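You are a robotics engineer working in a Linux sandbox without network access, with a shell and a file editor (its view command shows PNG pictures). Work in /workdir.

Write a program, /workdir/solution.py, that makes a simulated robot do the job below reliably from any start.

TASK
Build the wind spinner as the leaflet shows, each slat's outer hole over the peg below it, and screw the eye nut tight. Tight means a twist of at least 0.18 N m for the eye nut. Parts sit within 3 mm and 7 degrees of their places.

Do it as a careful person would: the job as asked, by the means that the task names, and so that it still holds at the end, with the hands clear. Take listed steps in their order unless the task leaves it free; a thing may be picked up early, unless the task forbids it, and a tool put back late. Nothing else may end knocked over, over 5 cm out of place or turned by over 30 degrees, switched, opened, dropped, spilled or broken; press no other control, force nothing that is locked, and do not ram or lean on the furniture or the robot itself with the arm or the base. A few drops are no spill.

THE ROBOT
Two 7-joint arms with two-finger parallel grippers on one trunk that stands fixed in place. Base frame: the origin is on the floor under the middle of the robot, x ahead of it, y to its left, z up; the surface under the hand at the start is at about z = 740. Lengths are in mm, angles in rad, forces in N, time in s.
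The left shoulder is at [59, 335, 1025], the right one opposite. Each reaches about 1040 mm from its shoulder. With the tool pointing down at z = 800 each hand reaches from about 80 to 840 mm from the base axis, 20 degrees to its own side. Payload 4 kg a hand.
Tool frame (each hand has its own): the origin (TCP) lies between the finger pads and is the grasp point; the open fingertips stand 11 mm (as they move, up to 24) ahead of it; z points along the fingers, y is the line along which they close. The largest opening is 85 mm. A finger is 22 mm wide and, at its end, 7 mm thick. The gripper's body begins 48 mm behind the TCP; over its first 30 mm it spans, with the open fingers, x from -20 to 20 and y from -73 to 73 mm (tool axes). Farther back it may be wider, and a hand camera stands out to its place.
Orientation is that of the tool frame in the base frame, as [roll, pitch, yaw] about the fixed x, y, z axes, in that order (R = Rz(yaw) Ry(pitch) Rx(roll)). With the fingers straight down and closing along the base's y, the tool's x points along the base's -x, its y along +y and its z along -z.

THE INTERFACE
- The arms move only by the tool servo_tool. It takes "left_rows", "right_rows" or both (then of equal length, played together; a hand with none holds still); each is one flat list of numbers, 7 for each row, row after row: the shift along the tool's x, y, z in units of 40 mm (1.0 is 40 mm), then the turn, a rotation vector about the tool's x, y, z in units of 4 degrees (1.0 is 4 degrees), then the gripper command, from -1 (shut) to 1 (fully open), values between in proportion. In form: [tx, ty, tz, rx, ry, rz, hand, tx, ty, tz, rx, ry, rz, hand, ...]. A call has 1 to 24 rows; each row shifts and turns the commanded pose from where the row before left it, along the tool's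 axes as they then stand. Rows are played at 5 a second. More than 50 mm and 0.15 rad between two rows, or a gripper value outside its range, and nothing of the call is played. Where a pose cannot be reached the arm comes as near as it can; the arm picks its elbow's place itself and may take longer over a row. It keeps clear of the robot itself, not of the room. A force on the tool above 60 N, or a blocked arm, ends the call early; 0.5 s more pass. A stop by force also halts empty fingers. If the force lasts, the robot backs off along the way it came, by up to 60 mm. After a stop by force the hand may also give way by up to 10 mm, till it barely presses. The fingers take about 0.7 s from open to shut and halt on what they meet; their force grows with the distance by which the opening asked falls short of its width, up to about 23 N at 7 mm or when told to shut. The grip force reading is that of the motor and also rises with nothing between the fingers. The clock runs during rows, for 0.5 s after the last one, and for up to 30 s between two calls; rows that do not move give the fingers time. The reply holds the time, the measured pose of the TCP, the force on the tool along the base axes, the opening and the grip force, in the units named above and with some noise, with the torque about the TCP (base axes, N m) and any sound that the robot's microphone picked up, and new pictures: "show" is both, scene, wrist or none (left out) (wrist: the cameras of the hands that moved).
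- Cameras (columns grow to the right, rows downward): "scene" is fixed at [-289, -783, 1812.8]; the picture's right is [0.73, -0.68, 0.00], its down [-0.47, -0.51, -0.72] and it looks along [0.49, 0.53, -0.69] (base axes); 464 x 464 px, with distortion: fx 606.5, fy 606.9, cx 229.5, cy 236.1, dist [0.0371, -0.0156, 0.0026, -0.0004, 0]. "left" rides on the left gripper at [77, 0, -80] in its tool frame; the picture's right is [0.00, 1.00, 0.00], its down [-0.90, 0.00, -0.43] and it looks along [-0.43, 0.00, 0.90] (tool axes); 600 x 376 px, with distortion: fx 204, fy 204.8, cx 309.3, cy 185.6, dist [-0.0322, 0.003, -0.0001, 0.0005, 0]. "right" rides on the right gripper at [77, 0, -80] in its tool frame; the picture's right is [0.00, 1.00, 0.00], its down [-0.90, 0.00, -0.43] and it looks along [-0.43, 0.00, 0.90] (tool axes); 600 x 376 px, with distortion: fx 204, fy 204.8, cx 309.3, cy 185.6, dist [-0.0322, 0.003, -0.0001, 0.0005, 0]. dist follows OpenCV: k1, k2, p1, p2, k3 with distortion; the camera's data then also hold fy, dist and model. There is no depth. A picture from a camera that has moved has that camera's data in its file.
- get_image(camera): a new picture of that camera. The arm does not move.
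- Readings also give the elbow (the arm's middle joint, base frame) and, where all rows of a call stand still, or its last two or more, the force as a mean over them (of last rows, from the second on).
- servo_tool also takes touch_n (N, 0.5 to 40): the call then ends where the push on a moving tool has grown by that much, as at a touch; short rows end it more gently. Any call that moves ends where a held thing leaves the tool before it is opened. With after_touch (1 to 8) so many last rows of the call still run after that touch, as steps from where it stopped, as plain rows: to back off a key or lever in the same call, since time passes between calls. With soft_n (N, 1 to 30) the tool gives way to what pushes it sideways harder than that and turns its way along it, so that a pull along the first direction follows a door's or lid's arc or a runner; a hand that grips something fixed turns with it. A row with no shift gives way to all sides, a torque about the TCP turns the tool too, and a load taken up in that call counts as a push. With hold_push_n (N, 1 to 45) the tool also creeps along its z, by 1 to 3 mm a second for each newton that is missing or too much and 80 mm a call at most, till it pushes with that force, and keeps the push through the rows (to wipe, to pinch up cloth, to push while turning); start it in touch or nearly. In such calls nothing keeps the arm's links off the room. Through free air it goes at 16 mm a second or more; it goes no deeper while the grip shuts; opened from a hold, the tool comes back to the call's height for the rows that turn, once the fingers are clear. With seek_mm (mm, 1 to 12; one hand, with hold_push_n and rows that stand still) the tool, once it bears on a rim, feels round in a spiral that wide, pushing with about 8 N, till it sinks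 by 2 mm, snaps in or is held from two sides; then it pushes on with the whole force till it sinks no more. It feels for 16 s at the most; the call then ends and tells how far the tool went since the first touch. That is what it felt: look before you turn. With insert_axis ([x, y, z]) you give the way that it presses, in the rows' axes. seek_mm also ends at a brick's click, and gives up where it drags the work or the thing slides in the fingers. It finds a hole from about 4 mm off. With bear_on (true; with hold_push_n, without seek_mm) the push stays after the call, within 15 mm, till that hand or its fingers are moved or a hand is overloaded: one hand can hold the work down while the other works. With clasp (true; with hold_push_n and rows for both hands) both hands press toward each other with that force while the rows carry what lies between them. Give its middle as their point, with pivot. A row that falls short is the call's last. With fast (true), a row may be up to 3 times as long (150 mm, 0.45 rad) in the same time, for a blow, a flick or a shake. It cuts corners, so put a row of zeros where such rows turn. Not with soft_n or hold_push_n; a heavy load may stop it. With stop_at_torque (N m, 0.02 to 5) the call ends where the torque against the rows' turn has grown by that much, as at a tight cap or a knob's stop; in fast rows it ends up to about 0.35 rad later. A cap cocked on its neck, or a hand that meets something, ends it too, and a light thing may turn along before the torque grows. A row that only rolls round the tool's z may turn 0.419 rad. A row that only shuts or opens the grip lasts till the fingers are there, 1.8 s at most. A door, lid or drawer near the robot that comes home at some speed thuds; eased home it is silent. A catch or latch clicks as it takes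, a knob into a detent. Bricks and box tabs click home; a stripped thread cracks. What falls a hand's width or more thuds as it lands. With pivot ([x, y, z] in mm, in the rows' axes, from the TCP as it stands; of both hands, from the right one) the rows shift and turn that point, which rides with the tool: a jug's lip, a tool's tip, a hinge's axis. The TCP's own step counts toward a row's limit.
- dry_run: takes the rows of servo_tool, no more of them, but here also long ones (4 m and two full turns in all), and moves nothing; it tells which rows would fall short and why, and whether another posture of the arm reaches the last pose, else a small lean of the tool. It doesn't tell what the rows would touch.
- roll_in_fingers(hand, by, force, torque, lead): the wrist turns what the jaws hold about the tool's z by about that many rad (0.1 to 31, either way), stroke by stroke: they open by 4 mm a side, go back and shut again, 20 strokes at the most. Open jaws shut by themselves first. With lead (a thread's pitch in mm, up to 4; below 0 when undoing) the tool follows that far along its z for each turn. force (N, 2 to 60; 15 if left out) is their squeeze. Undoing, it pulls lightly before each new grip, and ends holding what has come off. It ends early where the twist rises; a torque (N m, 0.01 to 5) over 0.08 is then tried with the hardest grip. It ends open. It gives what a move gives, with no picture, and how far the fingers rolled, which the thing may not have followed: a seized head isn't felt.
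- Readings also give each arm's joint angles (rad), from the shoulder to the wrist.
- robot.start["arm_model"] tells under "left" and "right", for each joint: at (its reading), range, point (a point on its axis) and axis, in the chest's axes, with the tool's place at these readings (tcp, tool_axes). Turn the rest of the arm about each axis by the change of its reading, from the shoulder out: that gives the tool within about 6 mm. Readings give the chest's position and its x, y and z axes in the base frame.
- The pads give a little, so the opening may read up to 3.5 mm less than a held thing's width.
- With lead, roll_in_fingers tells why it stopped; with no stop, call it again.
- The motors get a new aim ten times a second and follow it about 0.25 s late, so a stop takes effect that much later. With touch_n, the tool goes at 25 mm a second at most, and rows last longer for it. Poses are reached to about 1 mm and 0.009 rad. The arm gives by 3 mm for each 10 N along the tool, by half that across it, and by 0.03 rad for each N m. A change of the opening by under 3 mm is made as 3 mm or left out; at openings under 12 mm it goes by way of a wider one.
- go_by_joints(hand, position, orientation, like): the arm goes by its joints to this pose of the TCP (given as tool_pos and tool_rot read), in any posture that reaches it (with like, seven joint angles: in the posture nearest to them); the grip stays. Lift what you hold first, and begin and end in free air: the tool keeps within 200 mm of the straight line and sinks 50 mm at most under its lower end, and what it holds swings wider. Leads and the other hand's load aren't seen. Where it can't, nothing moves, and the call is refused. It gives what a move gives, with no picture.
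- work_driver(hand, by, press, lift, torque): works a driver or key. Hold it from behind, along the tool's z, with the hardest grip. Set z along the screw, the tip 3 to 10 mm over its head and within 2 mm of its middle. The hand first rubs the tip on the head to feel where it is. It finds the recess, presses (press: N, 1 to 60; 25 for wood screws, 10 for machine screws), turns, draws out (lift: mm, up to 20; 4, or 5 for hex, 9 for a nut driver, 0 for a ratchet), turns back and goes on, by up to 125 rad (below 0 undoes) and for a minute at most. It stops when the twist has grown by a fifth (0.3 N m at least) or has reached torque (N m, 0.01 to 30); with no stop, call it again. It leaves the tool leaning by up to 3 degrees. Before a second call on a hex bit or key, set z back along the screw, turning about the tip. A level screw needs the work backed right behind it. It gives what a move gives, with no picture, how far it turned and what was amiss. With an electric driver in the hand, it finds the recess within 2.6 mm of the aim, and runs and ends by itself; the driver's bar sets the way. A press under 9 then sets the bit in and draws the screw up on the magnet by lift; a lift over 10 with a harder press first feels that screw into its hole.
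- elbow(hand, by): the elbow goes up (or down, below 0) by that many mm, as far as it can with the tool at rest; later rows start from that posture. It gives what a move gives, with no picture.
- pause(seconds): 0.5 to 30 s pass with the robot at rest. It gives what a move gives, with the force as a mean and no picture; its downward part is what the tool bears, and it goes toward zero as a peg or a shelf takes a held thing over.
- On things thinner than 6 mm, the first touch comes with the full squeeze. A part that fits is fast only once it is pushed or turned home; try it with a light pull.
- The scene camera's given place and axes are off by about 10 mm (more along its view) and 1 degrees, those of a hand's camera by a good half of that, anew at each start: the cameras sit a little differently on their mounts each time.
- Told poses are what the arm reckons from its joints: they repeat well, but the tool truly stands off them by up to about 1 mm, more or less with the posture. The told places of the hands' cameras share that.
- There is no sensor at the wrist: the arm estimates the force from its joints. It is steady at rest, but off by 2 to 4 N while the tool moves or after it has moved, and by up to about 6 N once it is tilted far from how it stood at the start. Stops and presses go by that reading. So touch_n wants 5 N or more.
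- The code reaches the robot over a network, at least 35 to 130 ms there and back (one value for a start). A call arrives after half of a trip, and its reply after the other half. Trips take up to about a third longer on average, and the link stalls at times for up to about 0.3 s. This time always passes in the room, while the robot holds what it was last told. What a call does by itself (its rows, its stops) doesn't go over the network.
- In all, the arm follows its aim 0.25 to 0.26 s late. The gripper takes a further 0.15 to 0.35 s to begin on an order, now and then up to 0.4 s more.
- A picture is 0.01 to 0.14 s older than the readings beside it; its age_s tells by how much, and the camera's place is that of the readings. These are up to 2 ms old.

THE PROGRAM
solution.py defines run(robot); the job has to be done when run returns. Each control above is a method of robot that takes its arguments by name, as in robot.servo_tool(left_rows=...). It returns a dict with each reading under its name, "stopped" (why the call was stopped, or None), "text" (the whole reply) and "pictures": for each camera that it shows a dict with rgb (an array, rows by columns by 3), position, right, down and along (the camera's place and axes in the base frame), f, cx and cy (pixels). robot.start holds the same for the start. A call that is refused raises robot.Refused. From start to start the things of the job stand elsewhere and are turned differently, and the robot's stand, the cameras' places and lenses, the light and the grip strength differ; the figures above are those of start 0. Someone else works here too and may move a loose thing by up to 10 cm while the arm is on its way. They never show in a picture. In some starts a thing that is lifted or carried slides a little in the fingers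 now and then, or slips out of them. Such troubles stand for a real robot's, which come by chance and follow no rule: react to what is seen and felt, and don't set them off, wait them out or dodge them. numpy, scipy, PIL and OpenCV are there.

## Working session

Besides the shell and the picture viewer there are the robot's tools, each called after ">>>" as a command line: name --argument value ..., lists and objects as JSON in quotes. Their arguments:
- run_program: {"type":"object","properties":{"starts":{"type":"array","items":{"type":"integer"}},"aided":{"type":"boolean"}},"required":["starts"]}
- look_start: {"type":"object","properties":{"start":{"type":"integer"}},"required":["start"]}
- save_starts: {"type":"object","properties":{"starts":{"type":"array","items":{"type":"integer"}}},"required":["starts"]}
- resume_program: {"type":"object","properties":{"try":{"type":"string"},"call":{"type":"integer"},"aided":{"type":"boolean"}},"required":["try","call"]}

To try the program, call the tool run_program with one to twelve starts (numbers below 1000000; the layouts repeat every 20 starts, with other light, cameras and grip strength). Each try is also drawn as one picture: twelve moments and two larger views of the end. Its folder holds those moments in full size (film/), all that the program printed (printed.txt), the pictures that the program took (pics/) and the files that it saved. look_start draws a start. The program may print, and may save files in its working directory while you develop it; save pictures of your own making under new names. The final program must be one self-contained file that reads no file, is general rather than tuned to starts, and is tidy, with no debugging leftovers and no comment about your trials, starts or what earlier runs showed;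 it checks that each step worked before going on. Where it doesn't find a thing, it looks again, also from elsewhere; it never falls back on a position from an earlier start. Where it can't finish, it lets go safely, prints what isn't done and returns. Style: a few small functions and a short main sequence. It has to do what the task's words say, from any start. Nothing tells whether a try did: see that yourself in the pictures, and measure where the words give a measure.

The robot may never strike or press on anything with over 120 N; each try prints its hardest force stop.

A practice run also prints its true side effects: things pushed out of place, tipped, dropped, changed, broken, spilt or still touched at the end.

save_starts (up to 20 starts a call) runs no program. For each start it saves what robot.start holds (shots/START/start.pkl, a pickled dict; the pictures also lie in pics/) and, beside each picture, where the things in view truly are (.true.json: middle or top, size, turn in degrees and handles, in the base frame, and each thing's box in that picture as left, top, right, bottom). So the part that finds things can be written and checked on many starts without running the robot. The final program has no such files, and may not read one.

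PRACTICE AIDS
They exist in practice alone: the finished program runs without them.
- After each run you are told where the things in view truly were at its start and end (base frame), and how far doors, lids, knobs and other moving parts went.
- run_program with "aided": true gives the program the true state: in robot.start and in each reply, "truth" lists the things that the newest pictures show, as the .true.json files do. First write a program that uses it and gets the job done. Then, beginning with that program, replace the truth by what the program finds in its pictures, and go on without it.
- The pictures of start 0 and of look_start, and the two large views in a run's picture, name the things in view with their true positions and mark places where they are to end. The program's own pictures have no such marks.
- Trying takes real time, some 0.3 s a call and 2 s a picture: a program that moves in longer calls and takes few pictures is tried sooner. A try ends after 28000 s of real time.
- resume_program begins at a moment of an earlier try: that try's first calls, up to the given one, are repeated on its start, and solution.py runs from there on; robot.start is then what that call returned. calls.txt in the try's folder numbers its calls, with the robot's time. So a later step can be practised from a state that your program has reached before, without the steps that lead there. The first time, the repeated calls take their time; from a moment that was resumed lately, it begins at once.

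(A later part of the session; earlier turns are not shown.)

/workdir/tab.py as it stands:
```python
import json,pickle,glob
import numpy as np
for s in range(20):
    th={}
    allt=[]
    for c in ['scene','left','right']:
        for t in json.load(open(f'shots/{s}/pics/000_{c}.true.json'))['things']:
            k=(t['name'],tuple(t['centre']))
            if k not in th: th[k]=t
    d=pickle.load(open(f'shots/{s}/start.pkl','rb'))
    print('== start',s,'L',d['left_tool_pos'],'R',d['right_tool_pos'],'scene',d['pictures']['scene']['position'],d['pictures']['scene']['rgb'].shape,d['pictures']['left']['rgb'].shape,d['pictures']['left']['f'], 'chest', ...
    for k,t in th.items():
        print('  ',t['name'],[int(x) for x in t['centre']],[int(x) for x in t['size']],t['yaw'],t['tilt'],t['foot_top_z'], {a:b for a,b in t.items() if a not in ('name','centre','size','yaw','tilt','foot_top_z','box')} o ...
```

```bash
cd /workdir; python3 tab.py | tail -n +171
```

```text
   green slat [551, 350, 765] [105, 28, 21] -120.0 0 [755.0, 776.0] 
   blue slat [442, -210, 765] [80, 28, 21] 104.0 0 [755.0, 776.0] 
   pine bead [556, 270, 764] [30, 30, 18] -90.0 0 [755.0, 773.0] 
   eye nut [509, -22, 764] [36, 24, 44] 122.0 107 [746.0, 781.0] 
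   wind spinner leaflet [698, 70, 873] [420, 193, 265] -90.0 0 [740.0, 1005.0] 
   grey work board [436, 70, 747] [800, 320, 15] -90.0 0 [740.0, 755.0] 
== start 11 L [471.9, 413.2, 1037.8] R [374.7, -37.8, 1069.3] scene [  99.2  691.4 1483.6] (464, 464, 3) (376, 600, 3) 204.0 chest [-0.1, 0.1, 1024.7]
   spinner rod [397, 135, 845] [80, 80, 179] 75.0 0 [755.0, 934.0] 
   blue slat [558, 374, 761] [80, 28, 21] 178.0 15 [740.0, 781.0] 
   green slat [249, -180, 765] [105, 28, 21] -84.0 0 [755.0, 776.0] 
   yellow slat [319, 307, 765] [130, 28, 21] -90.0 0 [755.0, 776.0] 
   orange slat [442, -213, 765] [155, 28, 21] -90.0 0 [755.0, 776.0] 
   red slat [379, 317, 765] [180, 28, 21] 90.0 0 [755.0, 776.0] 
   red slat [321, -203, 765] [180, 28, 21] -90.0 0 [755.0, 776.0] 
   orange slat [259, 326, 765] [155, 28, 21] -90.0 0 [755.0, 776.0] 
   yellow slat [501, -192, 765] [130, 28, 21] 90.0 0 [755.0, 776.0] 
   green slat [439, 297, 765] [105, 28, 21] -90.0 0 [755.0, 776.0] 
   blue slat [381, -183, 765] [80, 28, 21] -90.0 0 [755.0, 776.0] 
   pine bead [499, 258, 764] [30, 30, 18] -90.0 0 [755.0, 773.0] 
   eye nut [266, 115, 764] [36, 24, 44] 5.0 107 [746.0, 781.0] 
   grey work board [380, 57, 747] [800, 320, 15] -90.0 0 [740.0, 755.0] 
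   wind spinner leaflet [648, 70, 873] [420, 193, 265] -90.0 0 [740.0, 1005.0] 
== start 12 L [455.0, 296.8, 1074.8] R [520.2, -156.6, 1006.7] scene [  54.5  767.  1457.5] (464, 464, 3) (376, 600, 3) 204.0 chest [0.2, 0.0, 1024.8]
   spinner rod [485, 169, 845] [80, 80, 179] 145.0 0 [755.0, 934.0] 
   blue slat [603, 441, 761] [80, 28, 21] -100.0 15 [740.0, 782.0] 
   green slat [357, -267, 765] [105, 28, 21] -86.0 0 [755.0, 776.0] 
   yellow slat [383, 269, 765] [130, 28, 21] 10.0 0 [755.0, 776.0] 
   orange slat [539, -246, 765] [155, 28, 21] -90.0 0 [755.0, 776.0] 
   red slat [489, 328, 765] [180, 28, 21] -91.0 0 [755.0, 776.0] 
   red slat [431, -262, 765] [180, 28, 21] -92.0 0 [755.0, 776.0] 
   orange slat [533, 408, 765] [155, 28, 21] 92.0 0 [755.0, 776.0] 
   yellow slat [618, -301, 765] [130, 28, 21] -87.0 0 [755.0, 776.0] 
   green slat [631, 271, 765] [105, 28, 21] -1.0 0 [755.0, 776.0] 
   blue slat [480, -216, 765] [80, 28, 21] -90.0 0 [755.0, 776.0] 
   pine bead [603, 223, 764] [30, 30, 18] -90.0 0 [755.0, 773.0] 
   eye nut [433, -39, 764] [36, 24, 44] 157.0 107 [746.0, 781.0] 
   grey work board [481, 24, 747] [800, 320, 15] -90.0 0 [740.0, 755.0] 
   wind spinner leaflet [748, 20, 873] [420, 193, 265] -90.0 0 [740.0, 1005.0] 
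== start 13 L [446.5, 441.2, 1081.6] R [375.5, -14.0, 1080.5] scene [-424.4  784.8 2208.4] (464, 464, 3) (376, 600, 3) 204.0 chest [-0.0, -0.1, 1025.0]
   spinner rod [411, 112, 845] [80, 80, 179] -149.0 0 [755.0, 934.0] 
   blue slat [518, 305, 765] [80, 28, 21] 12.0 0 [755.0, 776.0] 
   green slat [256, -288, 765] [105, 28, 21] -94.0 0 [755.0, 776.0] 
   yellow slat [330, 294, 765] [130, 28, 21] 92.0 0 [755.0, 776.0] 
   orange slat [446, -250, 765] [155, 28, 21] -90.0 0 [755.0, 776.0] 
   red slat [386, 280, 765] [180, 28, 21] 90.0 0 [755.0, 776.0] 
   red slat [326, -240, 765] [180, 28, 21] -90.0 0 [755.0, 776.0] 
   orange slat [266, 290, 765] [155, 28, 21] -90.0 0 [755.0, 776.0] 
   yellow slat [506, -230, 765] [130, 28, 21] 90.0 0 [755.0, 776.0] 
   green slat [459, 409, 765] [105, 28, 21] 95.0 0 [755.0, 776.0] 
   blue slat [389, -205, 765] [80, 28, 21] 71.0 0 [755.0, 776.0] 
   pine bead [506, 220, 764] [30, 30, 18] -90.0 0 [755.0, 773.0] 
   eye nut [255, 36, 764] [36, 24, 44] 118.0 107 [746.0, 781.0] 
   grey work board [386, 20, 747] [800, 320, 15] -90.0 0 [740.0, 755.0] 
   wind spinner leaflet [648, 20, 873] [420, 193, 265] -90.0 0 [740.0, 1005.0] 
== start 14 L [409.5, 209.1, 1096.1] R [507.9, -194.0, 1041.7] scene [-504.1 -939.1 2038.7] (464, 464, 3) (376, 600, 3) 204.0 chest [-0.1, 0.1, 1025.0]
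   spinner rod [410, 20, 845] [80, 80, 179] 11.0 0 [755.0, 934.0] 
   blue slat [560, 405, 759] [80, 28, 21] -82.0 12 [740.0, 777.0] 
   green slat [316, -290, 765] [105, 28, 21] 90.0 0 [755.0, 776.0] 
   yellow slat [376, 220, 765] [130, 28, 21] -90.0 0 [755.0, 776.0] 
   orange slat [532, -387, 765] [155, 28, 21] -179.0 0 [755.0, 776.0] 
   red slat [436, 230, 765] [180, 28, 21] 90.0 0 [755.0, 776.0] 
   red slat [376, -290, 765] [180, 28, 21] -90.0 0 [755.0, 776.0] 
   orange slat [319, 318, 765] [155, 28, 21] -94.0 0 [755.0, 776.0] 
   yellow slat [556, -280, 765] [130, 28, 21] 90.0 0 [755.0, 776.0] 
   green slat [521, 268, 765] [105, 28, 21] -98.0 0 [755.0, 776.0] 
   blue slat [436, -270, 765] [80, 28, 21] -90.0 0 [755.0, 776.0] 
   pine bead [556, 170, 764] [30, 30, 18] -90.0 0 [755.0, 773.0] 
   eye nut [488, 109, 764] [36, 24, 44] -130.0 107 [746.0, 781.0] 
   wind spinner leaflet [698, -30, 873] [420, 193, 265] -90.0 0 [740.0, 1005.0] 
   grey work board [436, -30, 747] [800, 320, 15] -90.0 0 [740.0, 755.0] 
== start 15 L [496.0, 222.3, 1007.5] R [514.3, -174.6, 1018.5] scene [-151.9 -818.3 1843.2] (464, 464, 3) (376, 600, 3) 204.0 chest [0.0, -0.0, 1024.8]
   spinner rod [344, -55, 845] [80, 80, 179] -7.0 0 [755.0, 934.0] 
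   blue slat [534, 340, 765] [80, 28, 21] 83.0 0 [755.0, 776.0] 
   green slat [266, -290, 765] [105, 28, 21] 90.0 0 [755.0, 776.0] 
   yellow slat [326, 220, 765] [130, 28, 21] -90.0 0 [755.0, 776.0] 
   orange slat [446, -300, 765] [155, 28, 21] -90.0 0 [755.0, 776.0] 
   red slat [386, 230, 765] [180, 28, 21] 90.0 0 [755.0, 776.0] 
   red slat [326, -290, 765] [180, 28, 21] -90.0 0 [755.0, 776.0] 
   orange slat [266, 240, 765] [155, 28, 21] -90.0 0 [755.0, 776.0] 
   yellow slat [513, -377, 765] [130, 28, 21] -108.0 0 [755.0, 776.0] 
   green slat [452, 339, 765] [105, 28, 21] -81.0 0 [755.0, 776.0] 
   blue slat [386, -270, 765] [80, 28, 21] -90.0 0 [755.0, 776.0] 
   pine bead [506, 170, 764] [30, 30, 18] -90.0 0 [755.0, 773.0] 
   eye nut [222, 58, 757] [36, 24, 44] -111.0 132 [728.0, 786.0] 
   wind spinner leaflet [648, -30, 873] [420, 193, 265] -90.0 0 [740.0, 1005.0] 
   grey work board [386, -30, 747] [800, 320, 15] -90.0 0 [740.0, 755.0] 
== start 16 L [451.3, 302.1, 1092.3] R [375.5, -20.0, 1070.5] scene [-317.3 1113.  2030.8] (464, 464, 3) (376, 600, 3) 204.0 chest [-0.3, 0.1, 1024.8]
   spinner rod [476, 130, 845] [80, 80, 179] 43.0 0 [755.0, 934.0] 
   blue slat [658, 405, 762] [80, 28, 21] -179.0 18 [740.0, 784.0] 
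   green slat [372, -176, 765] [105, 28, 21] 84.0 0 [755.0, 776.0] 
   yellow slat [634, 497, 757] [130, 28, 21] 146.0 36 [740.0, 773.0] 
   orange slat [546, -200, 765] [155, 28, 21] -90.0 0 [755.0, 776.0] 
   red slat [505, 338, 765] [180, 28, 21] -109.0 0 [755.0, 776.0] 
   red slat [426, -190, 765] [180, 28, 21] -90.0 0 [755.0, 776.0] 
   orange slat [366, 340, 765] [155, 28, 21] -90.0 0 [755.0, 776.0] 
   yellow slat [606, -180, 765] [130, 28, 21] 90.0 0 [755.0, 776.0] 
   green slat [642, 324, 765] [105, 28, 21] -5.0 0 [755.0, 776.0] 
   blue slat [486, -170, 765] [80, 28, 21] -90.0 0 [755.0, 776.0] 
   pine bead [606, 270, 764] [30, 30, 18] -90.0 0 [755.0, 773.0] 
   eye nut [535, 20, 764] [36, 24, 44] -53.0 107 [746.0, 781.0] 
   grey work board [486, 70, 747] [800, 320, 15] -90.0 0 [740.0, 755.0] 
   wind spinner leaflet [748, 70, 873] [420, 193, 265] -90.0 0 [740.0, 1005.0] 
== start 17 L [478.8, 257.5, 1054.7] R [507.8, -193.7, 1026.4] scene [  50.4 -375.7 1652.5] (464, 464, 3) (376, 600, 3) 204.0 chest [0.0, 0.2, 1024.8]
   spinner rod [399, 0, 845] [80, 80, 179] -122.0 0 [755.0, 934.0] 
   blue slat [513, 376, 765] [80, 28, 21] -11.0 0 [755.0, 776.0] 
   green slat [309, -277, 765] [105, 28, 21] 90.0 0 [755.0, 776.0] 
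   yellow slat [367, 233, 765] [130, 28, 21] -90.0 0 [755.0, 776.0] 
   orange slat [489, -287, 765] [155, 28, 21] -90.0 0 [755.0, 776.0] 
   red slat [427, 243, 765] [180, 28, 21] 90.0 0 [755.0, 776.0] 
   red slat [369, -277, 765] [180, 28, 21] -90.0 0 [755.0, 776.0] 
   orange slat [294, 268, 765] [155, 28, 21] -107.0 0 [755.0, 776.0] 
   yellow slat [549, -266, 765] [130, 28, 21] 90.0 0 [755.0, 776.0] 
   green slat [564, 270, 765] [105, 28, 21] 8.0 0 [755.0, 776.0] 
   blue slat [429, -257, 765] [80, 28, 21] -90.0 0 [755.0, 776.0] 
   pine bead [548, 184, 764] [30, 30, 18] -90.0 0 [755.0, 773.0] 
   eye nut [294, -169, 764] [36, 24, 44] 71.0 107 [746.0, 781.0] 
   wind spinner leaflet [698, -30, 873] [420, 193, 265] -90.0 0 [740.0, 1005.0] 
   grey work board [428, -17, 747] [800, 320, 15] -90.0 0 [740.0, 755.0] 
== start 18 L [436.8, 144.7, 1106.1] R [404.4, -217.9, 1100.7] scene [ 130.9 -694.5 1485.8] (464, 464, 3) (376, 600, 3) 204.0 chest [0.2, 0.0, 1024.9]
   spinner rod [416, -29, 845] [80, 80, 179] 52.0 0 [755.0, 934.0] 
   blue slat [551, 294, 765] [80, 28, 21] -168.0 0 [755.0, 776.0] 
   green slat [322, -390, 765] [105, 28, 21] -80.0 0 [755.0, 776.0] 
   yellow slat [376, 170, 765] [130, 28, 21] -90.0 0 [755.0, 776.0] 
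   orange slat [496, -350, 765] [155, 28, 21] -90.0 0 [755.0, 776.0] 
   red slat [432, 268, 765] [180, 28, 21] -87.0 0 [755.0, 776.0] 
   red slat [376, -340, 765] [180, 28, 21] -90.0 0 [755.0, 776.0] 
   orange slat [316, 190, 765] [155, 28, 21] -90.0 0 [755.0, 776.0] 
   yellow slat [556, -330, 765] [130, 28, 21] 90.0 0 [755.0, 776.0] 
   green slat [535, 189, 765] [105, 28, 21] 20.0 0 [755.0, 776.0] 
   blue slat [442, -360, 765] [80, 28, 21] 72.0 0 [755.0, 776.0] 
   pine bead [556, 120, 764] [30, 30, 18] -90.0 0 [755.0, 773.0] 
   eye nut [327, -226, 764] [36, 24, 44] -101.0 107 [746.0, 781.0] 
   grey work board [436, -80, 747] [800, 320, 15] -90.0 0 [740.0, 755.0] 
   wind spinner leaflet [698, -80, 873] [420, 193, 265] -90.0 0 [740.0, 1005.0] 
== start 19 L [518.3, 353.4, 1022.3] R [455.7, -63.4, 1103.8] scene [ 187.7 -670.2 1367.2] (464, 464, 3) (376, 600, 3) 204.0 chest [-0.2, 0.0, 1024.8]
   spinner rod [377, 93, 845] [80, 80, 179] 46.0 0 [755.0, 934.0] 
   blue slat [544, 329, 765] [80, 28, 21] -173.0 0 [755.0, 776.0] 
   green slat [297, -225, 765] [105, 28, 21] -62.0 0 [755.0, 776.0] 
   yellow slat [375, 420, 765] [130, 28, 21] 91.0 0 [755.0, 776.0] 
   orange slat [496, -200, 765] [155, 28, 21] -90.0 0 [755.0, 776.0] 
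   red slat [443, 398, 765] [180, 28, 21] 84.0 0 [755.0, 776.0] 
   red slat [376, -190, 765] [180, 28, 21] -90.0 0 [755.0, 776.0] 
   orange slat [316, 340, 765] [155, 28, 21] -90.0 0 [755.0, 776.0] 
   yellow slat [568, -220, 765] [130, 28, 21] -95.0 0 [755.0, 776.0] 
   green slat [616, 424, 756] [105, 28, 21] 93.0 33 [740.0, 773.0] 
   blue slat [436, -170, 765] [80, 28, 21] -90.0 0 [755.0, 776.0] 
   pine bead [556, 270, 764] [30, 30, 18] -90.0 0 [755.0, 773.0] 
   eye nut [452, -61, 764] [36, 24, 44] 162.0 107 [746.0, 781.0] 
   grey work board [436, 70, 747] [800, 320, 15] -90.0 0 [740.0, 755.0] 
   wind spinner leaflet [698, 70, 873] [420, 193, 265] -90.0 0 [740.0, 1005.0] 
```

```bash
cd /workdir; mkdir -p my; cat > mont.py <<'E'
import pickle,cv2,numpy as np,sys
ims=[]
for s in range(20):
    d=pickle.load(open(f'shots/{s}/start.pkl','rb'))
    im=d['pictures']['scene']['rgb'].copy()
    cv2.putText(im,str(s),(5,25),0,1,(255,255,0),2)
    ims.append(im)
for k in range(2):
    sub=ims[k*10:k*10+10]+[ims[0]*0]*2
    M=np.vstack([np.hstack(sub[i*4:i*4+4]) for i in range(3)])
    cv2.imwrite(f'my/scenes{k}.png',M[:,:,::-1])
E
python3 mont.py
```

```text
(no output)
```

View /workdir/my/scenes0.png

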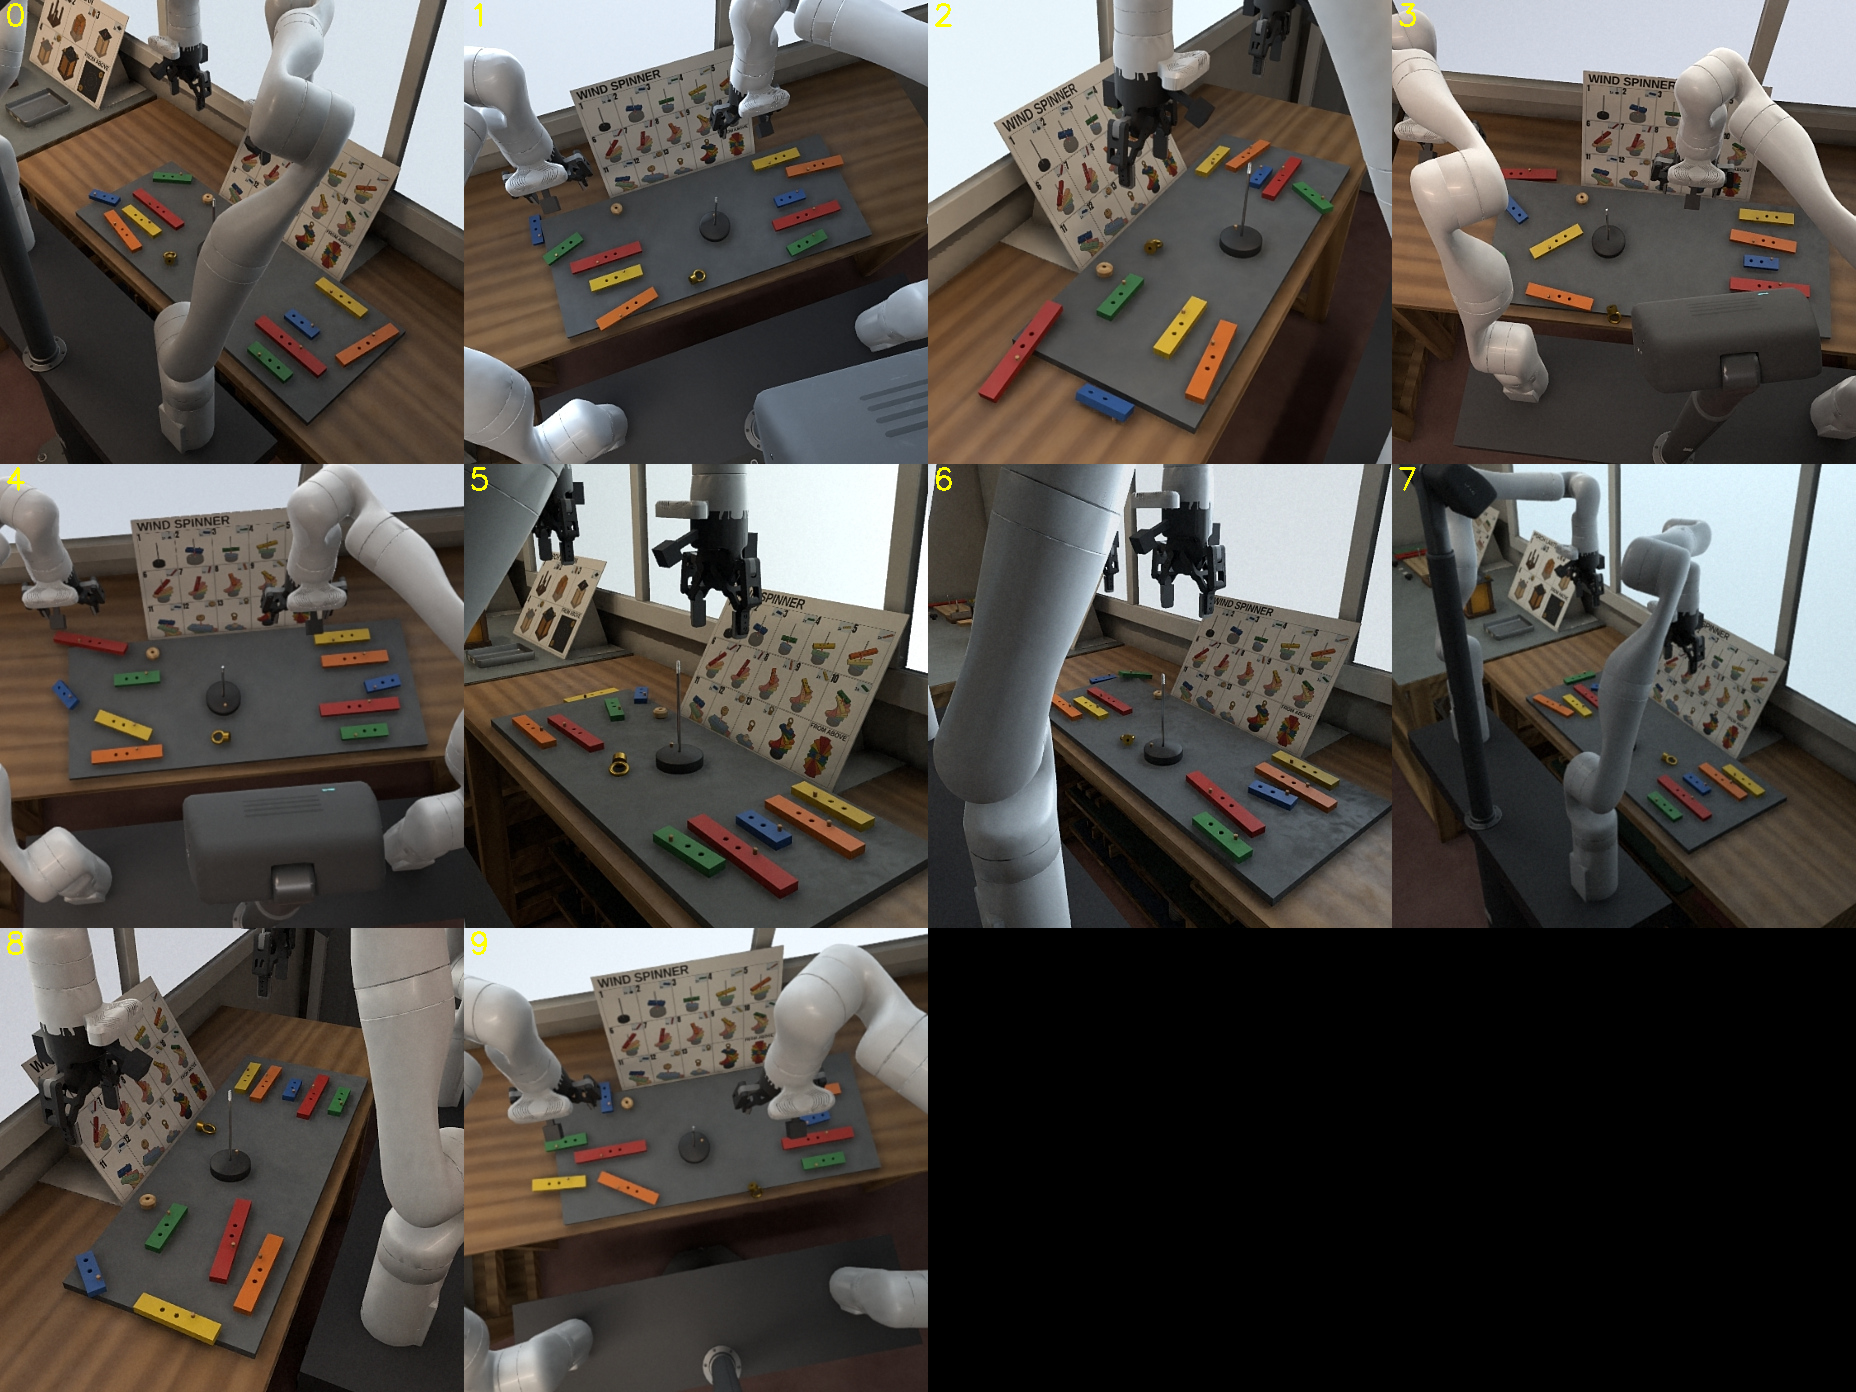

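View /workdir/my/scenes1.png

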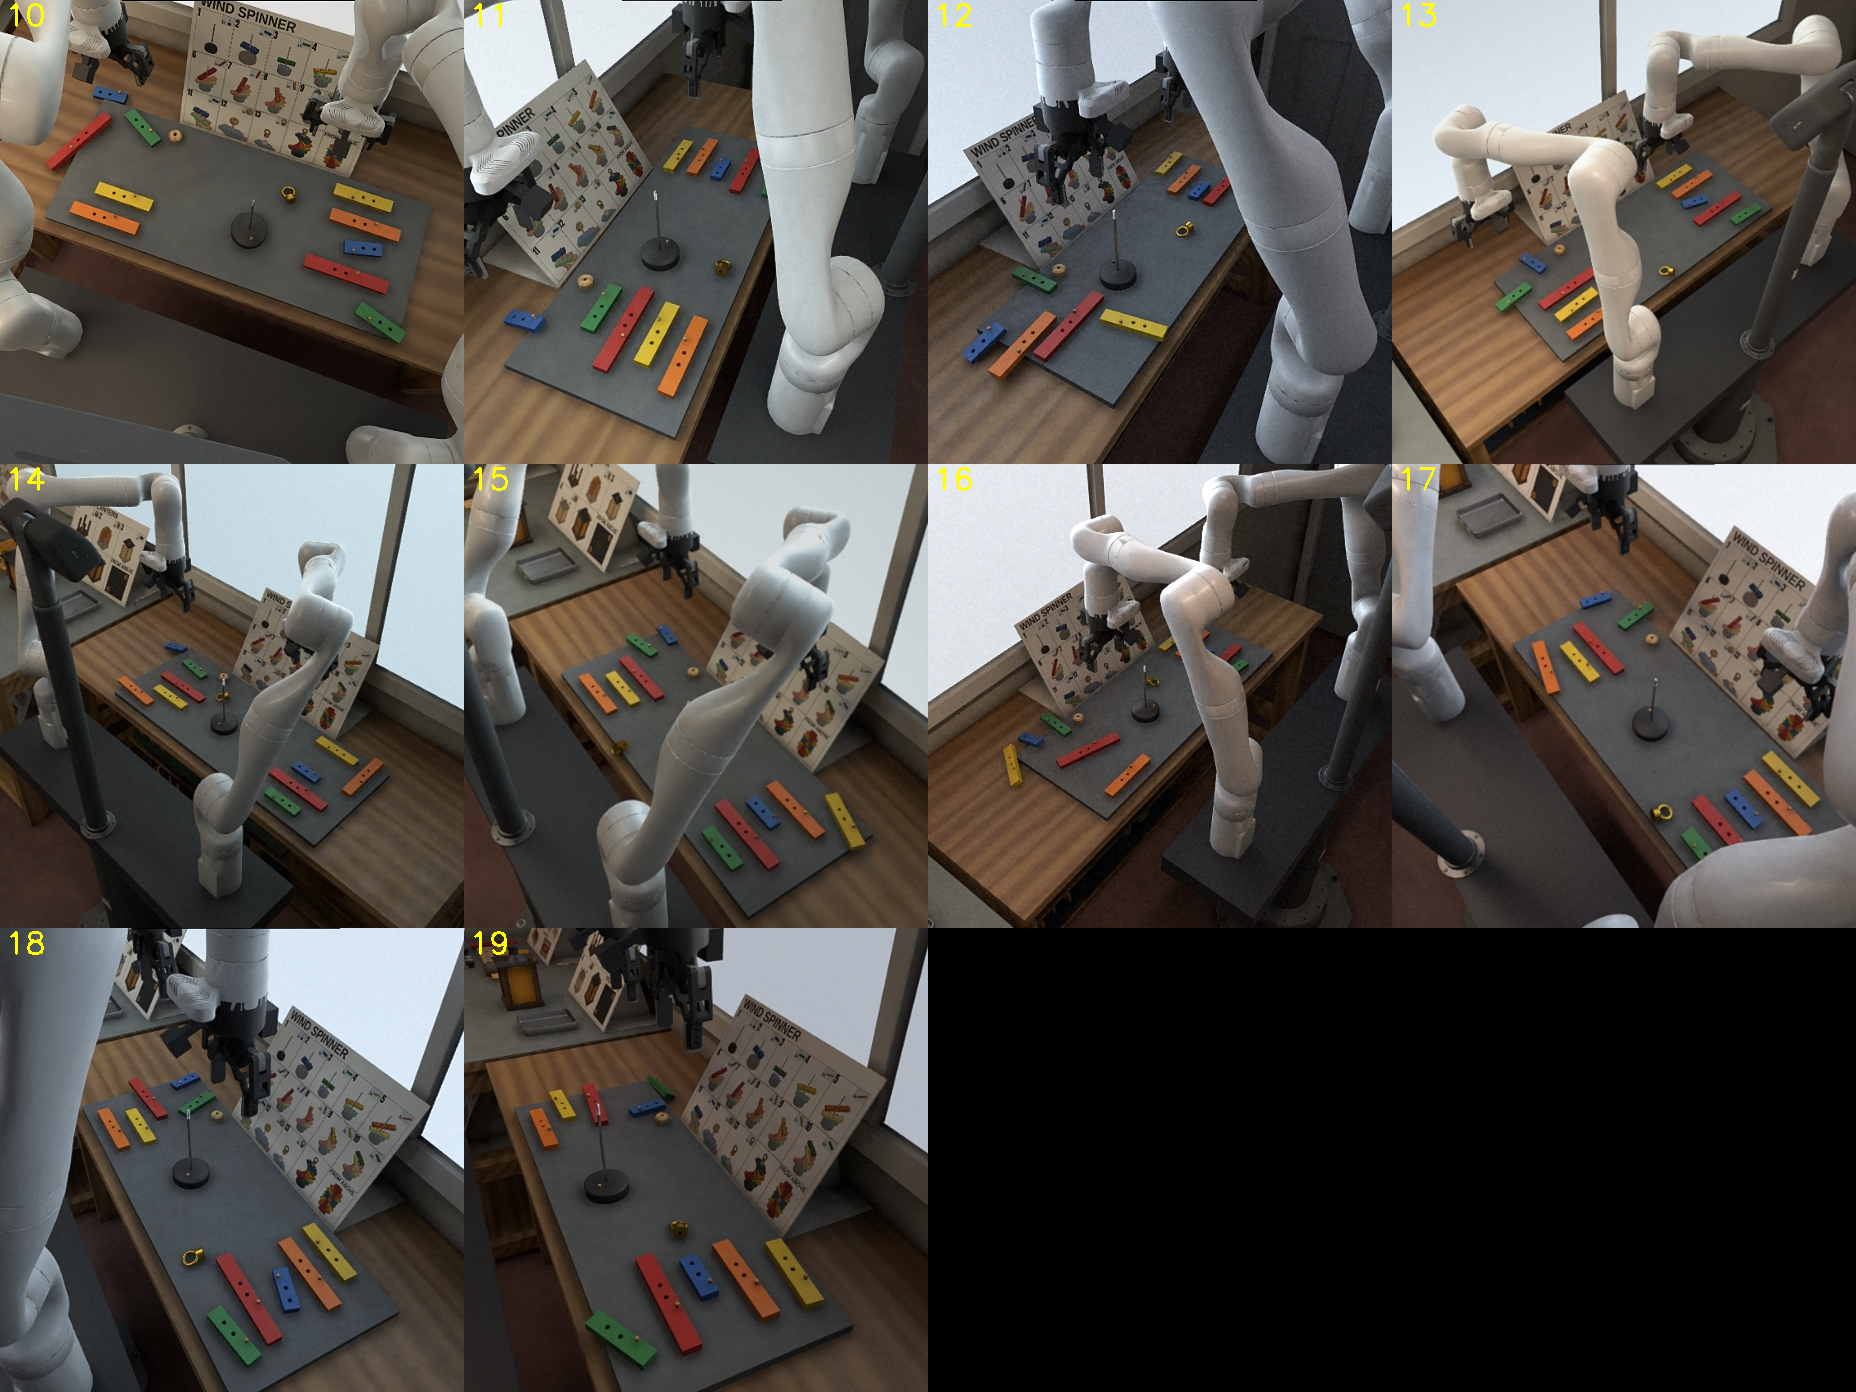

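```bash
cd /workdir; cat > lib0.py <<'E'
import numpy as np, cv2, pickle
from scipy.spatial.transform import Rotation as Rot

def down(yaw=0.0, pitch=0.0):
    """tool pointing down; yaw deg about base z; pitch deg leans the fingers away from the camera side"""
    R0 = np.array([[-1.,0,0],[0,1,0],[0,0,-1]])
    return Rot.from_euler('z', yaw, degrees=True).as_matrix() @ Rot.from_euler('y', -pitch, degrees=True).as_matrix() @ R0

class Arm:
    def __init__(s, robot, name, st):
        s.robot=robot; s.name=name; s.st=st; s.grip=1.0
    @property
    def p(s): return np.array(s.st['r'][s.name+'_tool_pos'],float)
    @property
    def R(s): return Rot.from_euler('xyz', s.st['r'][s.name+'_tool_rot']).as_matrix()
    def rows(s, p, R, step=40., ang=0.13, p0=None, R0=None):
        p0 = s.p if p0 is None else p0; R0 = s.R if R0 is None else R0
        rv = Rot.from_matrix(R0.T@R).as_rotvec()
        n = int(max(1, np.ceil(np.linalg.norm(p-p0)/step), np.ceil(np.linalg.norm(rv)/ang)))
        out=[]
        for i in range(n):
            Ri = R0@Rot.from_rotvec(rv*i/n).as_matrix()
            out.append(list(Ri.T@(p-p0)/n/40.)+list(np.degrees(rv/n)/4)+[s.grip])
        return out
    def play(s, rows, **kw):
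        for i in range(0,len(rows),24):
            r = s.robot.servo_tool(**{s.name+'_rows':[float(x) for row in rows[i:i+24] for x in row]}, **kw)
            s.st['r']=r
            if r['stopped']: print('stopped', r['stopped']); break
        return r
    def move(s, p, R=None, step=40., **kw):
        R = s.R if R is None else R
        p=np.array(p,float)
        r = s.play(s.rows(p,R,step), **kw)
        print(s.name,'move',np.round(p,1),'err',np.round(s.p-p,2),np.round(np.degrees(Rot.from_matrix(s.R@R.T).as_rotvec()),2),'t',r['time'],'F',r[s.name+'_wrist_force'], 'j', r[s.name+'_joint angles'])
        return r
    def setgrip(s, mm):
        s.grip = float(np.clip(mm/85*2-1,-1,1))
        r = s.play([[0,0,0,0,0,0,s.grip]])
        print('grip',mm,r[s.name+'_opening'],r[s.name+'_grip_force'])
        return r
    def pic(s):
        return s.robot.get_image(camera=s.name)['pictures'][s.name]
    def cam_to(s, c, R):
        return s.move(np.array(c)-R@np.array([77,0,-80.]),R)
E
cat > solution.py <<'E'
import sys; sys.path.insert(0,'/workdir')
E
cat lib0.py > solution.py; cat >> solution.py <<'E'

def run(robot):
    st={'r':robot.start}
    L=Arm(robot,'left',st); Rr=Arm(robot,'right',st)
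    L.move([400,380,1050],down())
    n=np.array([-0.89,0,0.454]); up=np.array([0.454,0,0.89])
    c=np.array([620,-80,873.])
    R=down(0,38)
    Rr.cam_to(c+n*300+up*60,R); r=robot.get_image(camera='right'); print(r['text']); print(r.keys())
    for v in (95,10,-60):
        for y in (130,0,-130):
            Rr.cam_to(c+n*165+up*(v+25)+np.array([0,y,0]),R if v>-50 else down(0,25)); Rr.pic()
E
```

```text
(no output)
```

>>> run_program --starts '[0]'

```text
start 0: the program ran to its end; ended at 22 s after 21 calls; force stops 0; side effects: none; picture: runs/003_start0/film.png
truly, at the start (base frame, mm): spinner rod middle [387.0, -35.0, 845.0], turned 86.0 degrees; blue slat middle [309.0, 307.0, 765.0], turned 113.0 degrees; green slat middle [266.0, -340.0, 765.0], turned 90.0 degrees; yellow slat middle [326.0, 170.0, 765.0], turned -90.0 degrees; orange slat middle [449.0, -449.0, 765.0], turned -10.0 degrees; red slat middle [386.0, 180.0, 765.0], turned 90.0 degrees; red slat middle [326.0, -340.0, 765.0], turned -90.0 degrees; orange slat middle [270.0, 174.0, 765.0], turned 81.0 degrees; yellow slat middle [506.0, -330.0, 765.0], turned 90.0 degrees; green slat middle [493.0, 251.0, 765.0], turned -48.0 degrees; blue slat middle [386.0, -320.0, 765.0], turned -90.0 degrees; pine bead middle [506.0, 120.0, 764.0], turned -90.0 degrees; eye nut middle [300.0, 26.0, 764.0], turned 140.0 degrees; wind spinner leaflet middle [648.0, -80.0, 873.0], turned -90.0 degrees; grey work board middle [386.0, -80.0, 747.0], turned -90.0 degrees
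truly, at the end (base frame, mm): spinner rod middle [387.0, -35.0, 845.0], turned 86.0 degrees; blue slat middle [309.0, 307.0, 765.0], turned 113.0 degrees; green slat middle [266.0, -340.0, 765.0], turned 90.0 degrees; yellow slat middle [326.0, 170.0, 765.0], turned -90.0 degrees; orange slat middle [449.0, -449.0, 765.0], turned -10.0 degrees; red slat middle [386.0, 180.0, 765.0], turned 90.0 degrees; red slat middle [326.0, -340.0, 765.0], turned -90.0 degrees; orange slat middle [270.0, 174.0, 765.0], turned 81.0 degrees; yellow slat middle [506.0, -330.0, 765.0], turned 90.0 degrees; green slat middle [493.0, 251.0, 765.0], turned -48.0 degrees; blue slat middle [386.0, -320.0, 765.0], turned -90.0 degrees; pine bead middle [506.0, 120.0, 764.0], turned -90.0 degrees; eye nut middle [300.0, 26.0, 764.0], turned 140.0 degrees; wind spinner leaflet middle [648.0, -80.0, 873.0], turned -90.0 degrees; grey work board middle [386.0, -80.0, 747.0], turned -90.0 degrees
left move [ 400.  380. 1050.] err [-0.2 -1.2 -0.2] [-0.09 -0.23 -0.03] t 2.0 F [1.0, 0.0, 0.5] j [-1.054, 0.223, -1.093, 1.724, 0.202, 1.316, 3.063]
right move [ 490.2  -80.  1047. ] err [ 0.13 -0.9   0.13] [-0.3 -0.1 -0.2] t 3.8 F [-2.8, 1.9, 1.7] j [0.106, 0.267, -0.862, 1.874, 0.988, 0.899, 1.656]
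taken
dict_keys(['stopped', 'text', 'taken', 'pictures'])
right move [ 637.6   50.  1039.1] err [-0.96  1.3  -0.68] [ 0.07  0.18 -0.15] t 5.5 F [-0.6, 0.3, -0.1] j [0.408, 0.721, -0.738, 1.222, 1.122, 1.129, 1.815]
right move [ 637.6  -80.  1039.1] err [ 1.24 -0.1   0.32] [ 0.07 -0.22  0.43] t 7.6 F [-2.5, 0.6, 1.5] j [0.065, 0.548, -0.803, 1.541, 1.084, 0.908, 1.878]
right move [ 637.6 -210.  1039.1] err [-0.86  0.2   0.42] [ 0.16  0.01 -0.37] t 9.2 F [-1.1, 0.8, 0.7] j [-0.309, 0.431, -0.86, 1.721, 0.976, 0.698, 2.093]
right move [599.   50.  963.4] err [-0.37  0.3  -1.33] [-0.39  0.01  0.02] t 11.2 F [-3.1, 0.6, 0.6] j [0.449, 0.731, -0.675, 1.463, 1.236, 1.005, 1.552]
right move [599.  -80.  963.4] err [-0.07 -0.3   1.37] [0.3  0.13 0.27] t 13.4 F [-2.3, 0.4, 2.6] j [0.14, 0.553, -0.703, 1.775, 1.264, 0.77, 1.567]
right move [ 599.  -210.   963.4] err [ 0.33  0.4  -2.03] [0.07 0.13 0.08] t 15.6 F [-2.3, 0.5, 1.5] j [-0.194, 0.436, -0.7, 1.967, 1.292, 0.515, 1.696]
right move [560.9  50.  876.8] err [ 1.54 -1.5   0.4 ] [-0.08  0.02 -0.24] t 18.4 F [-0.9, 2.2, 1.5] j [0.4, 0.845, -0.723, 1.463, 1.107, 0.984, 1.618]
right move [560.9 -80.  876.8] err [-0.16  1.5  -1.  ] [-0.08 -0.21  0.28] t 20.5 F [-2.1, 2.1, -1.1] j [0.122, 0.7, -0.737, 1.778, 1.161, 0.782, 1.635]
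right move [ 560.9 -210.   876.8] err [-1.36 -0.1   0.8 ] [ 0.19 -0.04  0.29] t 21.9 F [1.0, 0.2, 0.9] j [-0.213, 0.592, -0.745, 1.972, 1.173, 0.579, 1.808]
```

```bash
cd /workdir; ls runs/003_start0 runs/003_start0/pics; cat runs/003_start0/calls.txt | head; python3 -c "
import cv2,glob,numpy as np
fs=sorted(glob.glob('runs/003_start0/pics/*right.png'))
print(fs)
ims=[cv2.imread(f)[::-1,::-1] for f in fs[-10:]]
cv2.imwrite('my/leaf_all.png',cv2.resize(ims[0],None,fx=2.5,fy=2.5,interpolation=cv2.INTER_CUBIC))
for k in range(3):
  cv2.imwrite(f'my/leaf{k}.png',cv2.resize(np.vstack([im[100:,40:560] for im in ims[1+3*k:4+3*k]]),None,fx=2,fy=2,interpolation=cv2.INTER_CUBIC))
"
```

```text
runs/003_start0:
calls.txt
film
film.png
pics
printed.txt
solution.py

runs/003_start0/pics:
000_left.json
000_left.png
000_right.json
000_right.png
000_scene.json
000_scene.png
003_right.json
003_right.png
006_right.json
006_right.png
008_right.json
008_right.png
010_right.json
010_right.png
013_right.json
013_right.png
015_right.json
015_right.png
017_right.json
017_right.png
020_right.json
020_right.png
022_right.json
022_right.png
024_right.json
024_right.png
1 2.0 s servo_tool
2 3.8 s servo_tool
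3 3.8 s get_image
4 5.5 s servo_tool
5 5.5 s get_image
6 7.6 s servo_tool
7 7.7 s get_image
8 9.2 s servo_tool
9 9.2 s get_image
10 11.2 s servo_tool
['runs/003_start0/pics/000_right.png', 'runs/003_start0/pics/003_right.png', 'runs/003_start0/pics/006_right.png', 'runs/003_start0/pics/008_right.png', 'runs/003_start0/pics/010_right.png', 'runs/003_start0/pics/013_right.png', 'runs/003_start0/pics/015_right.png', 'runs/003_start0/pics/017_right.png', 'runs/003_start0/pics/020_right.png', 'runs/003_start0/pics/022_right.png', 'runs/003_start0/pics/024_right.png']
```

View /workdir/my/leaf_all.png

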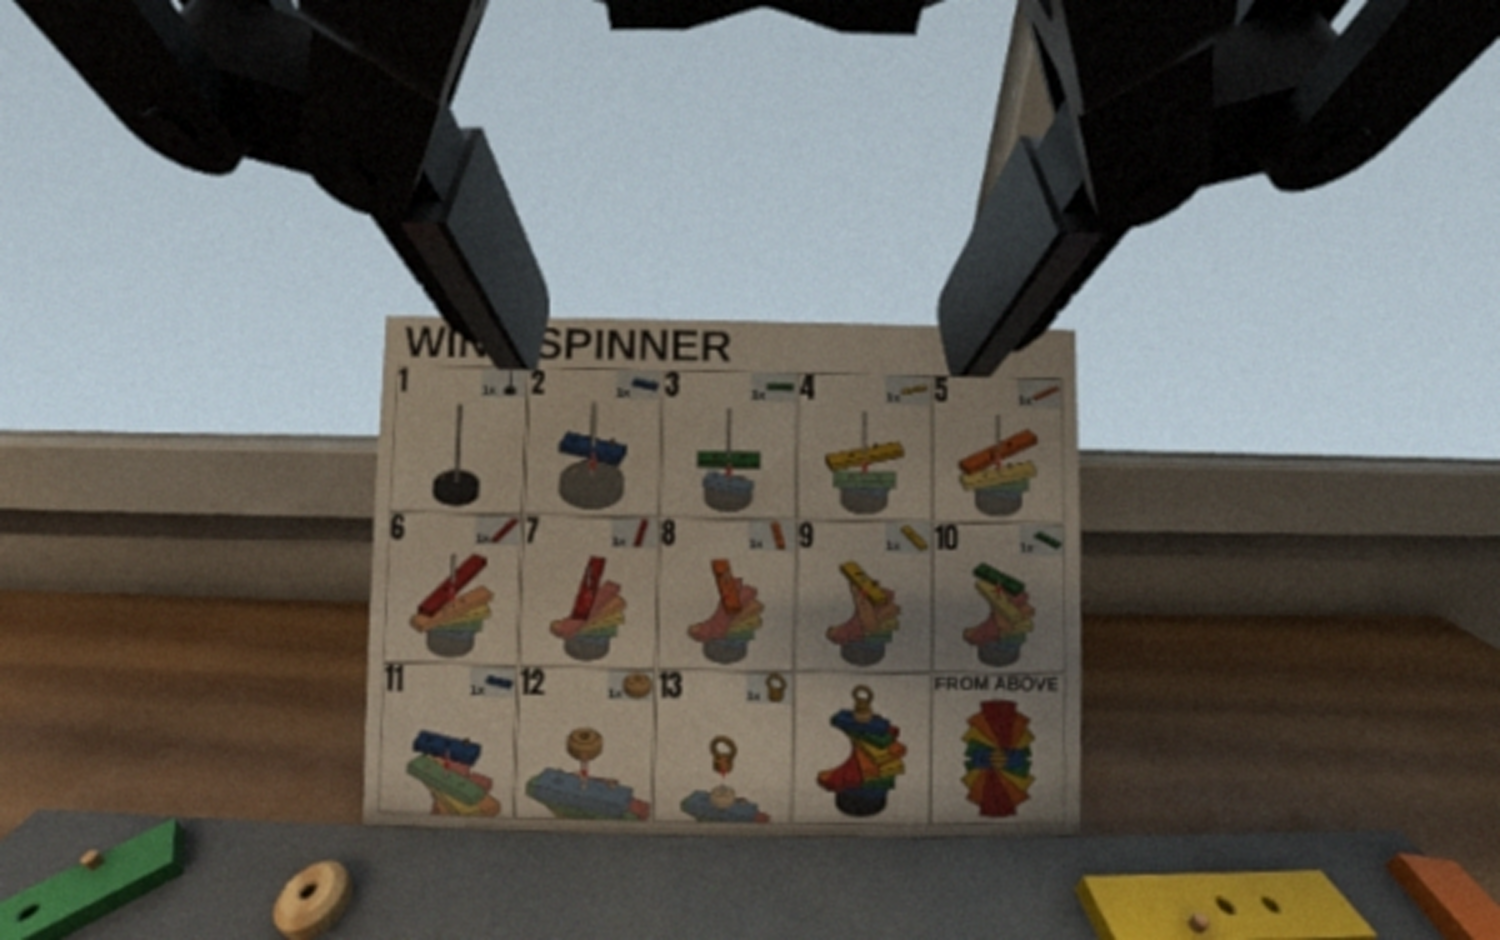

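View /workdir/my/leaf0.png

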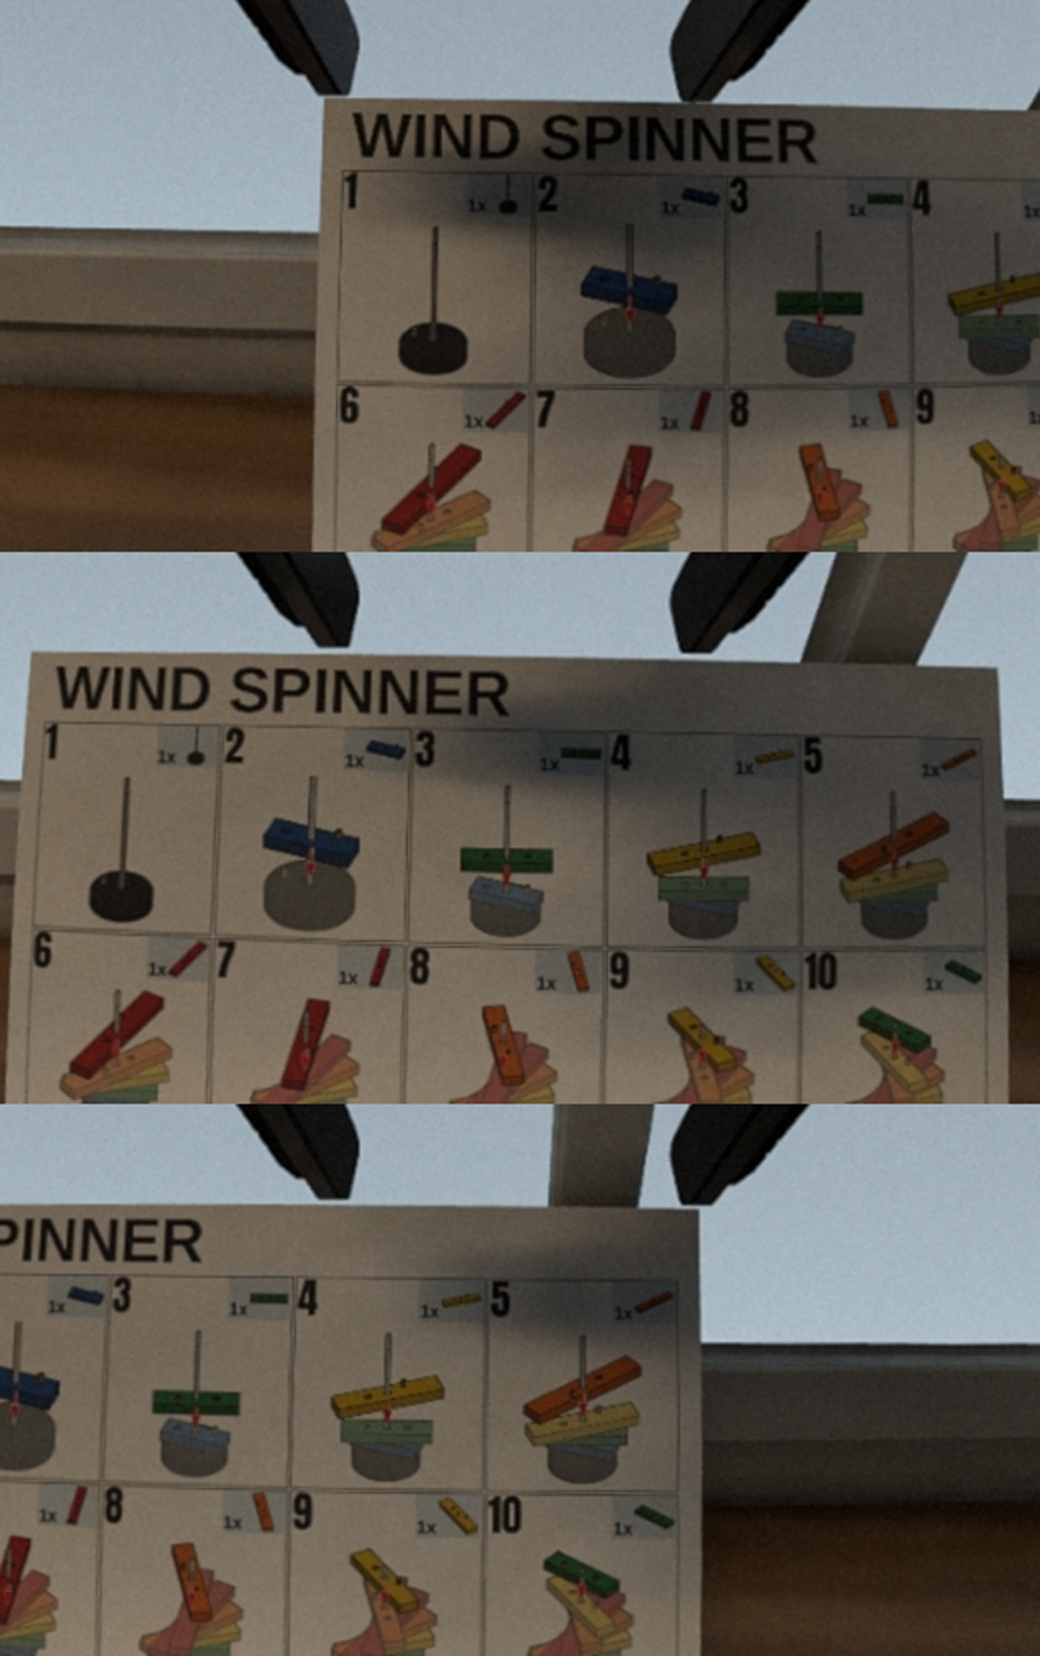

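```bash
cd /workdir; python3 -c "
import cv2,glob,numpy as np
fs=sorted(glob.glob('runs/003_start0/pics/*right.png'))
ims=[cv2.imread(f)[::-1,::-1] for f in fs[-10:]]
g=lambda im:(255*(im/255.)**0.6).astype(np.uint8)
cv2.imwrite('my/leaf2.png',cv2.resize(g(np.vstack([ims[7][60:330,130:560],ims[9][60:330,30:460]])),None,fx=3,fy=3,interpolation=cv2.INTER_CUBIC))
"
```

```text
(no output)
```

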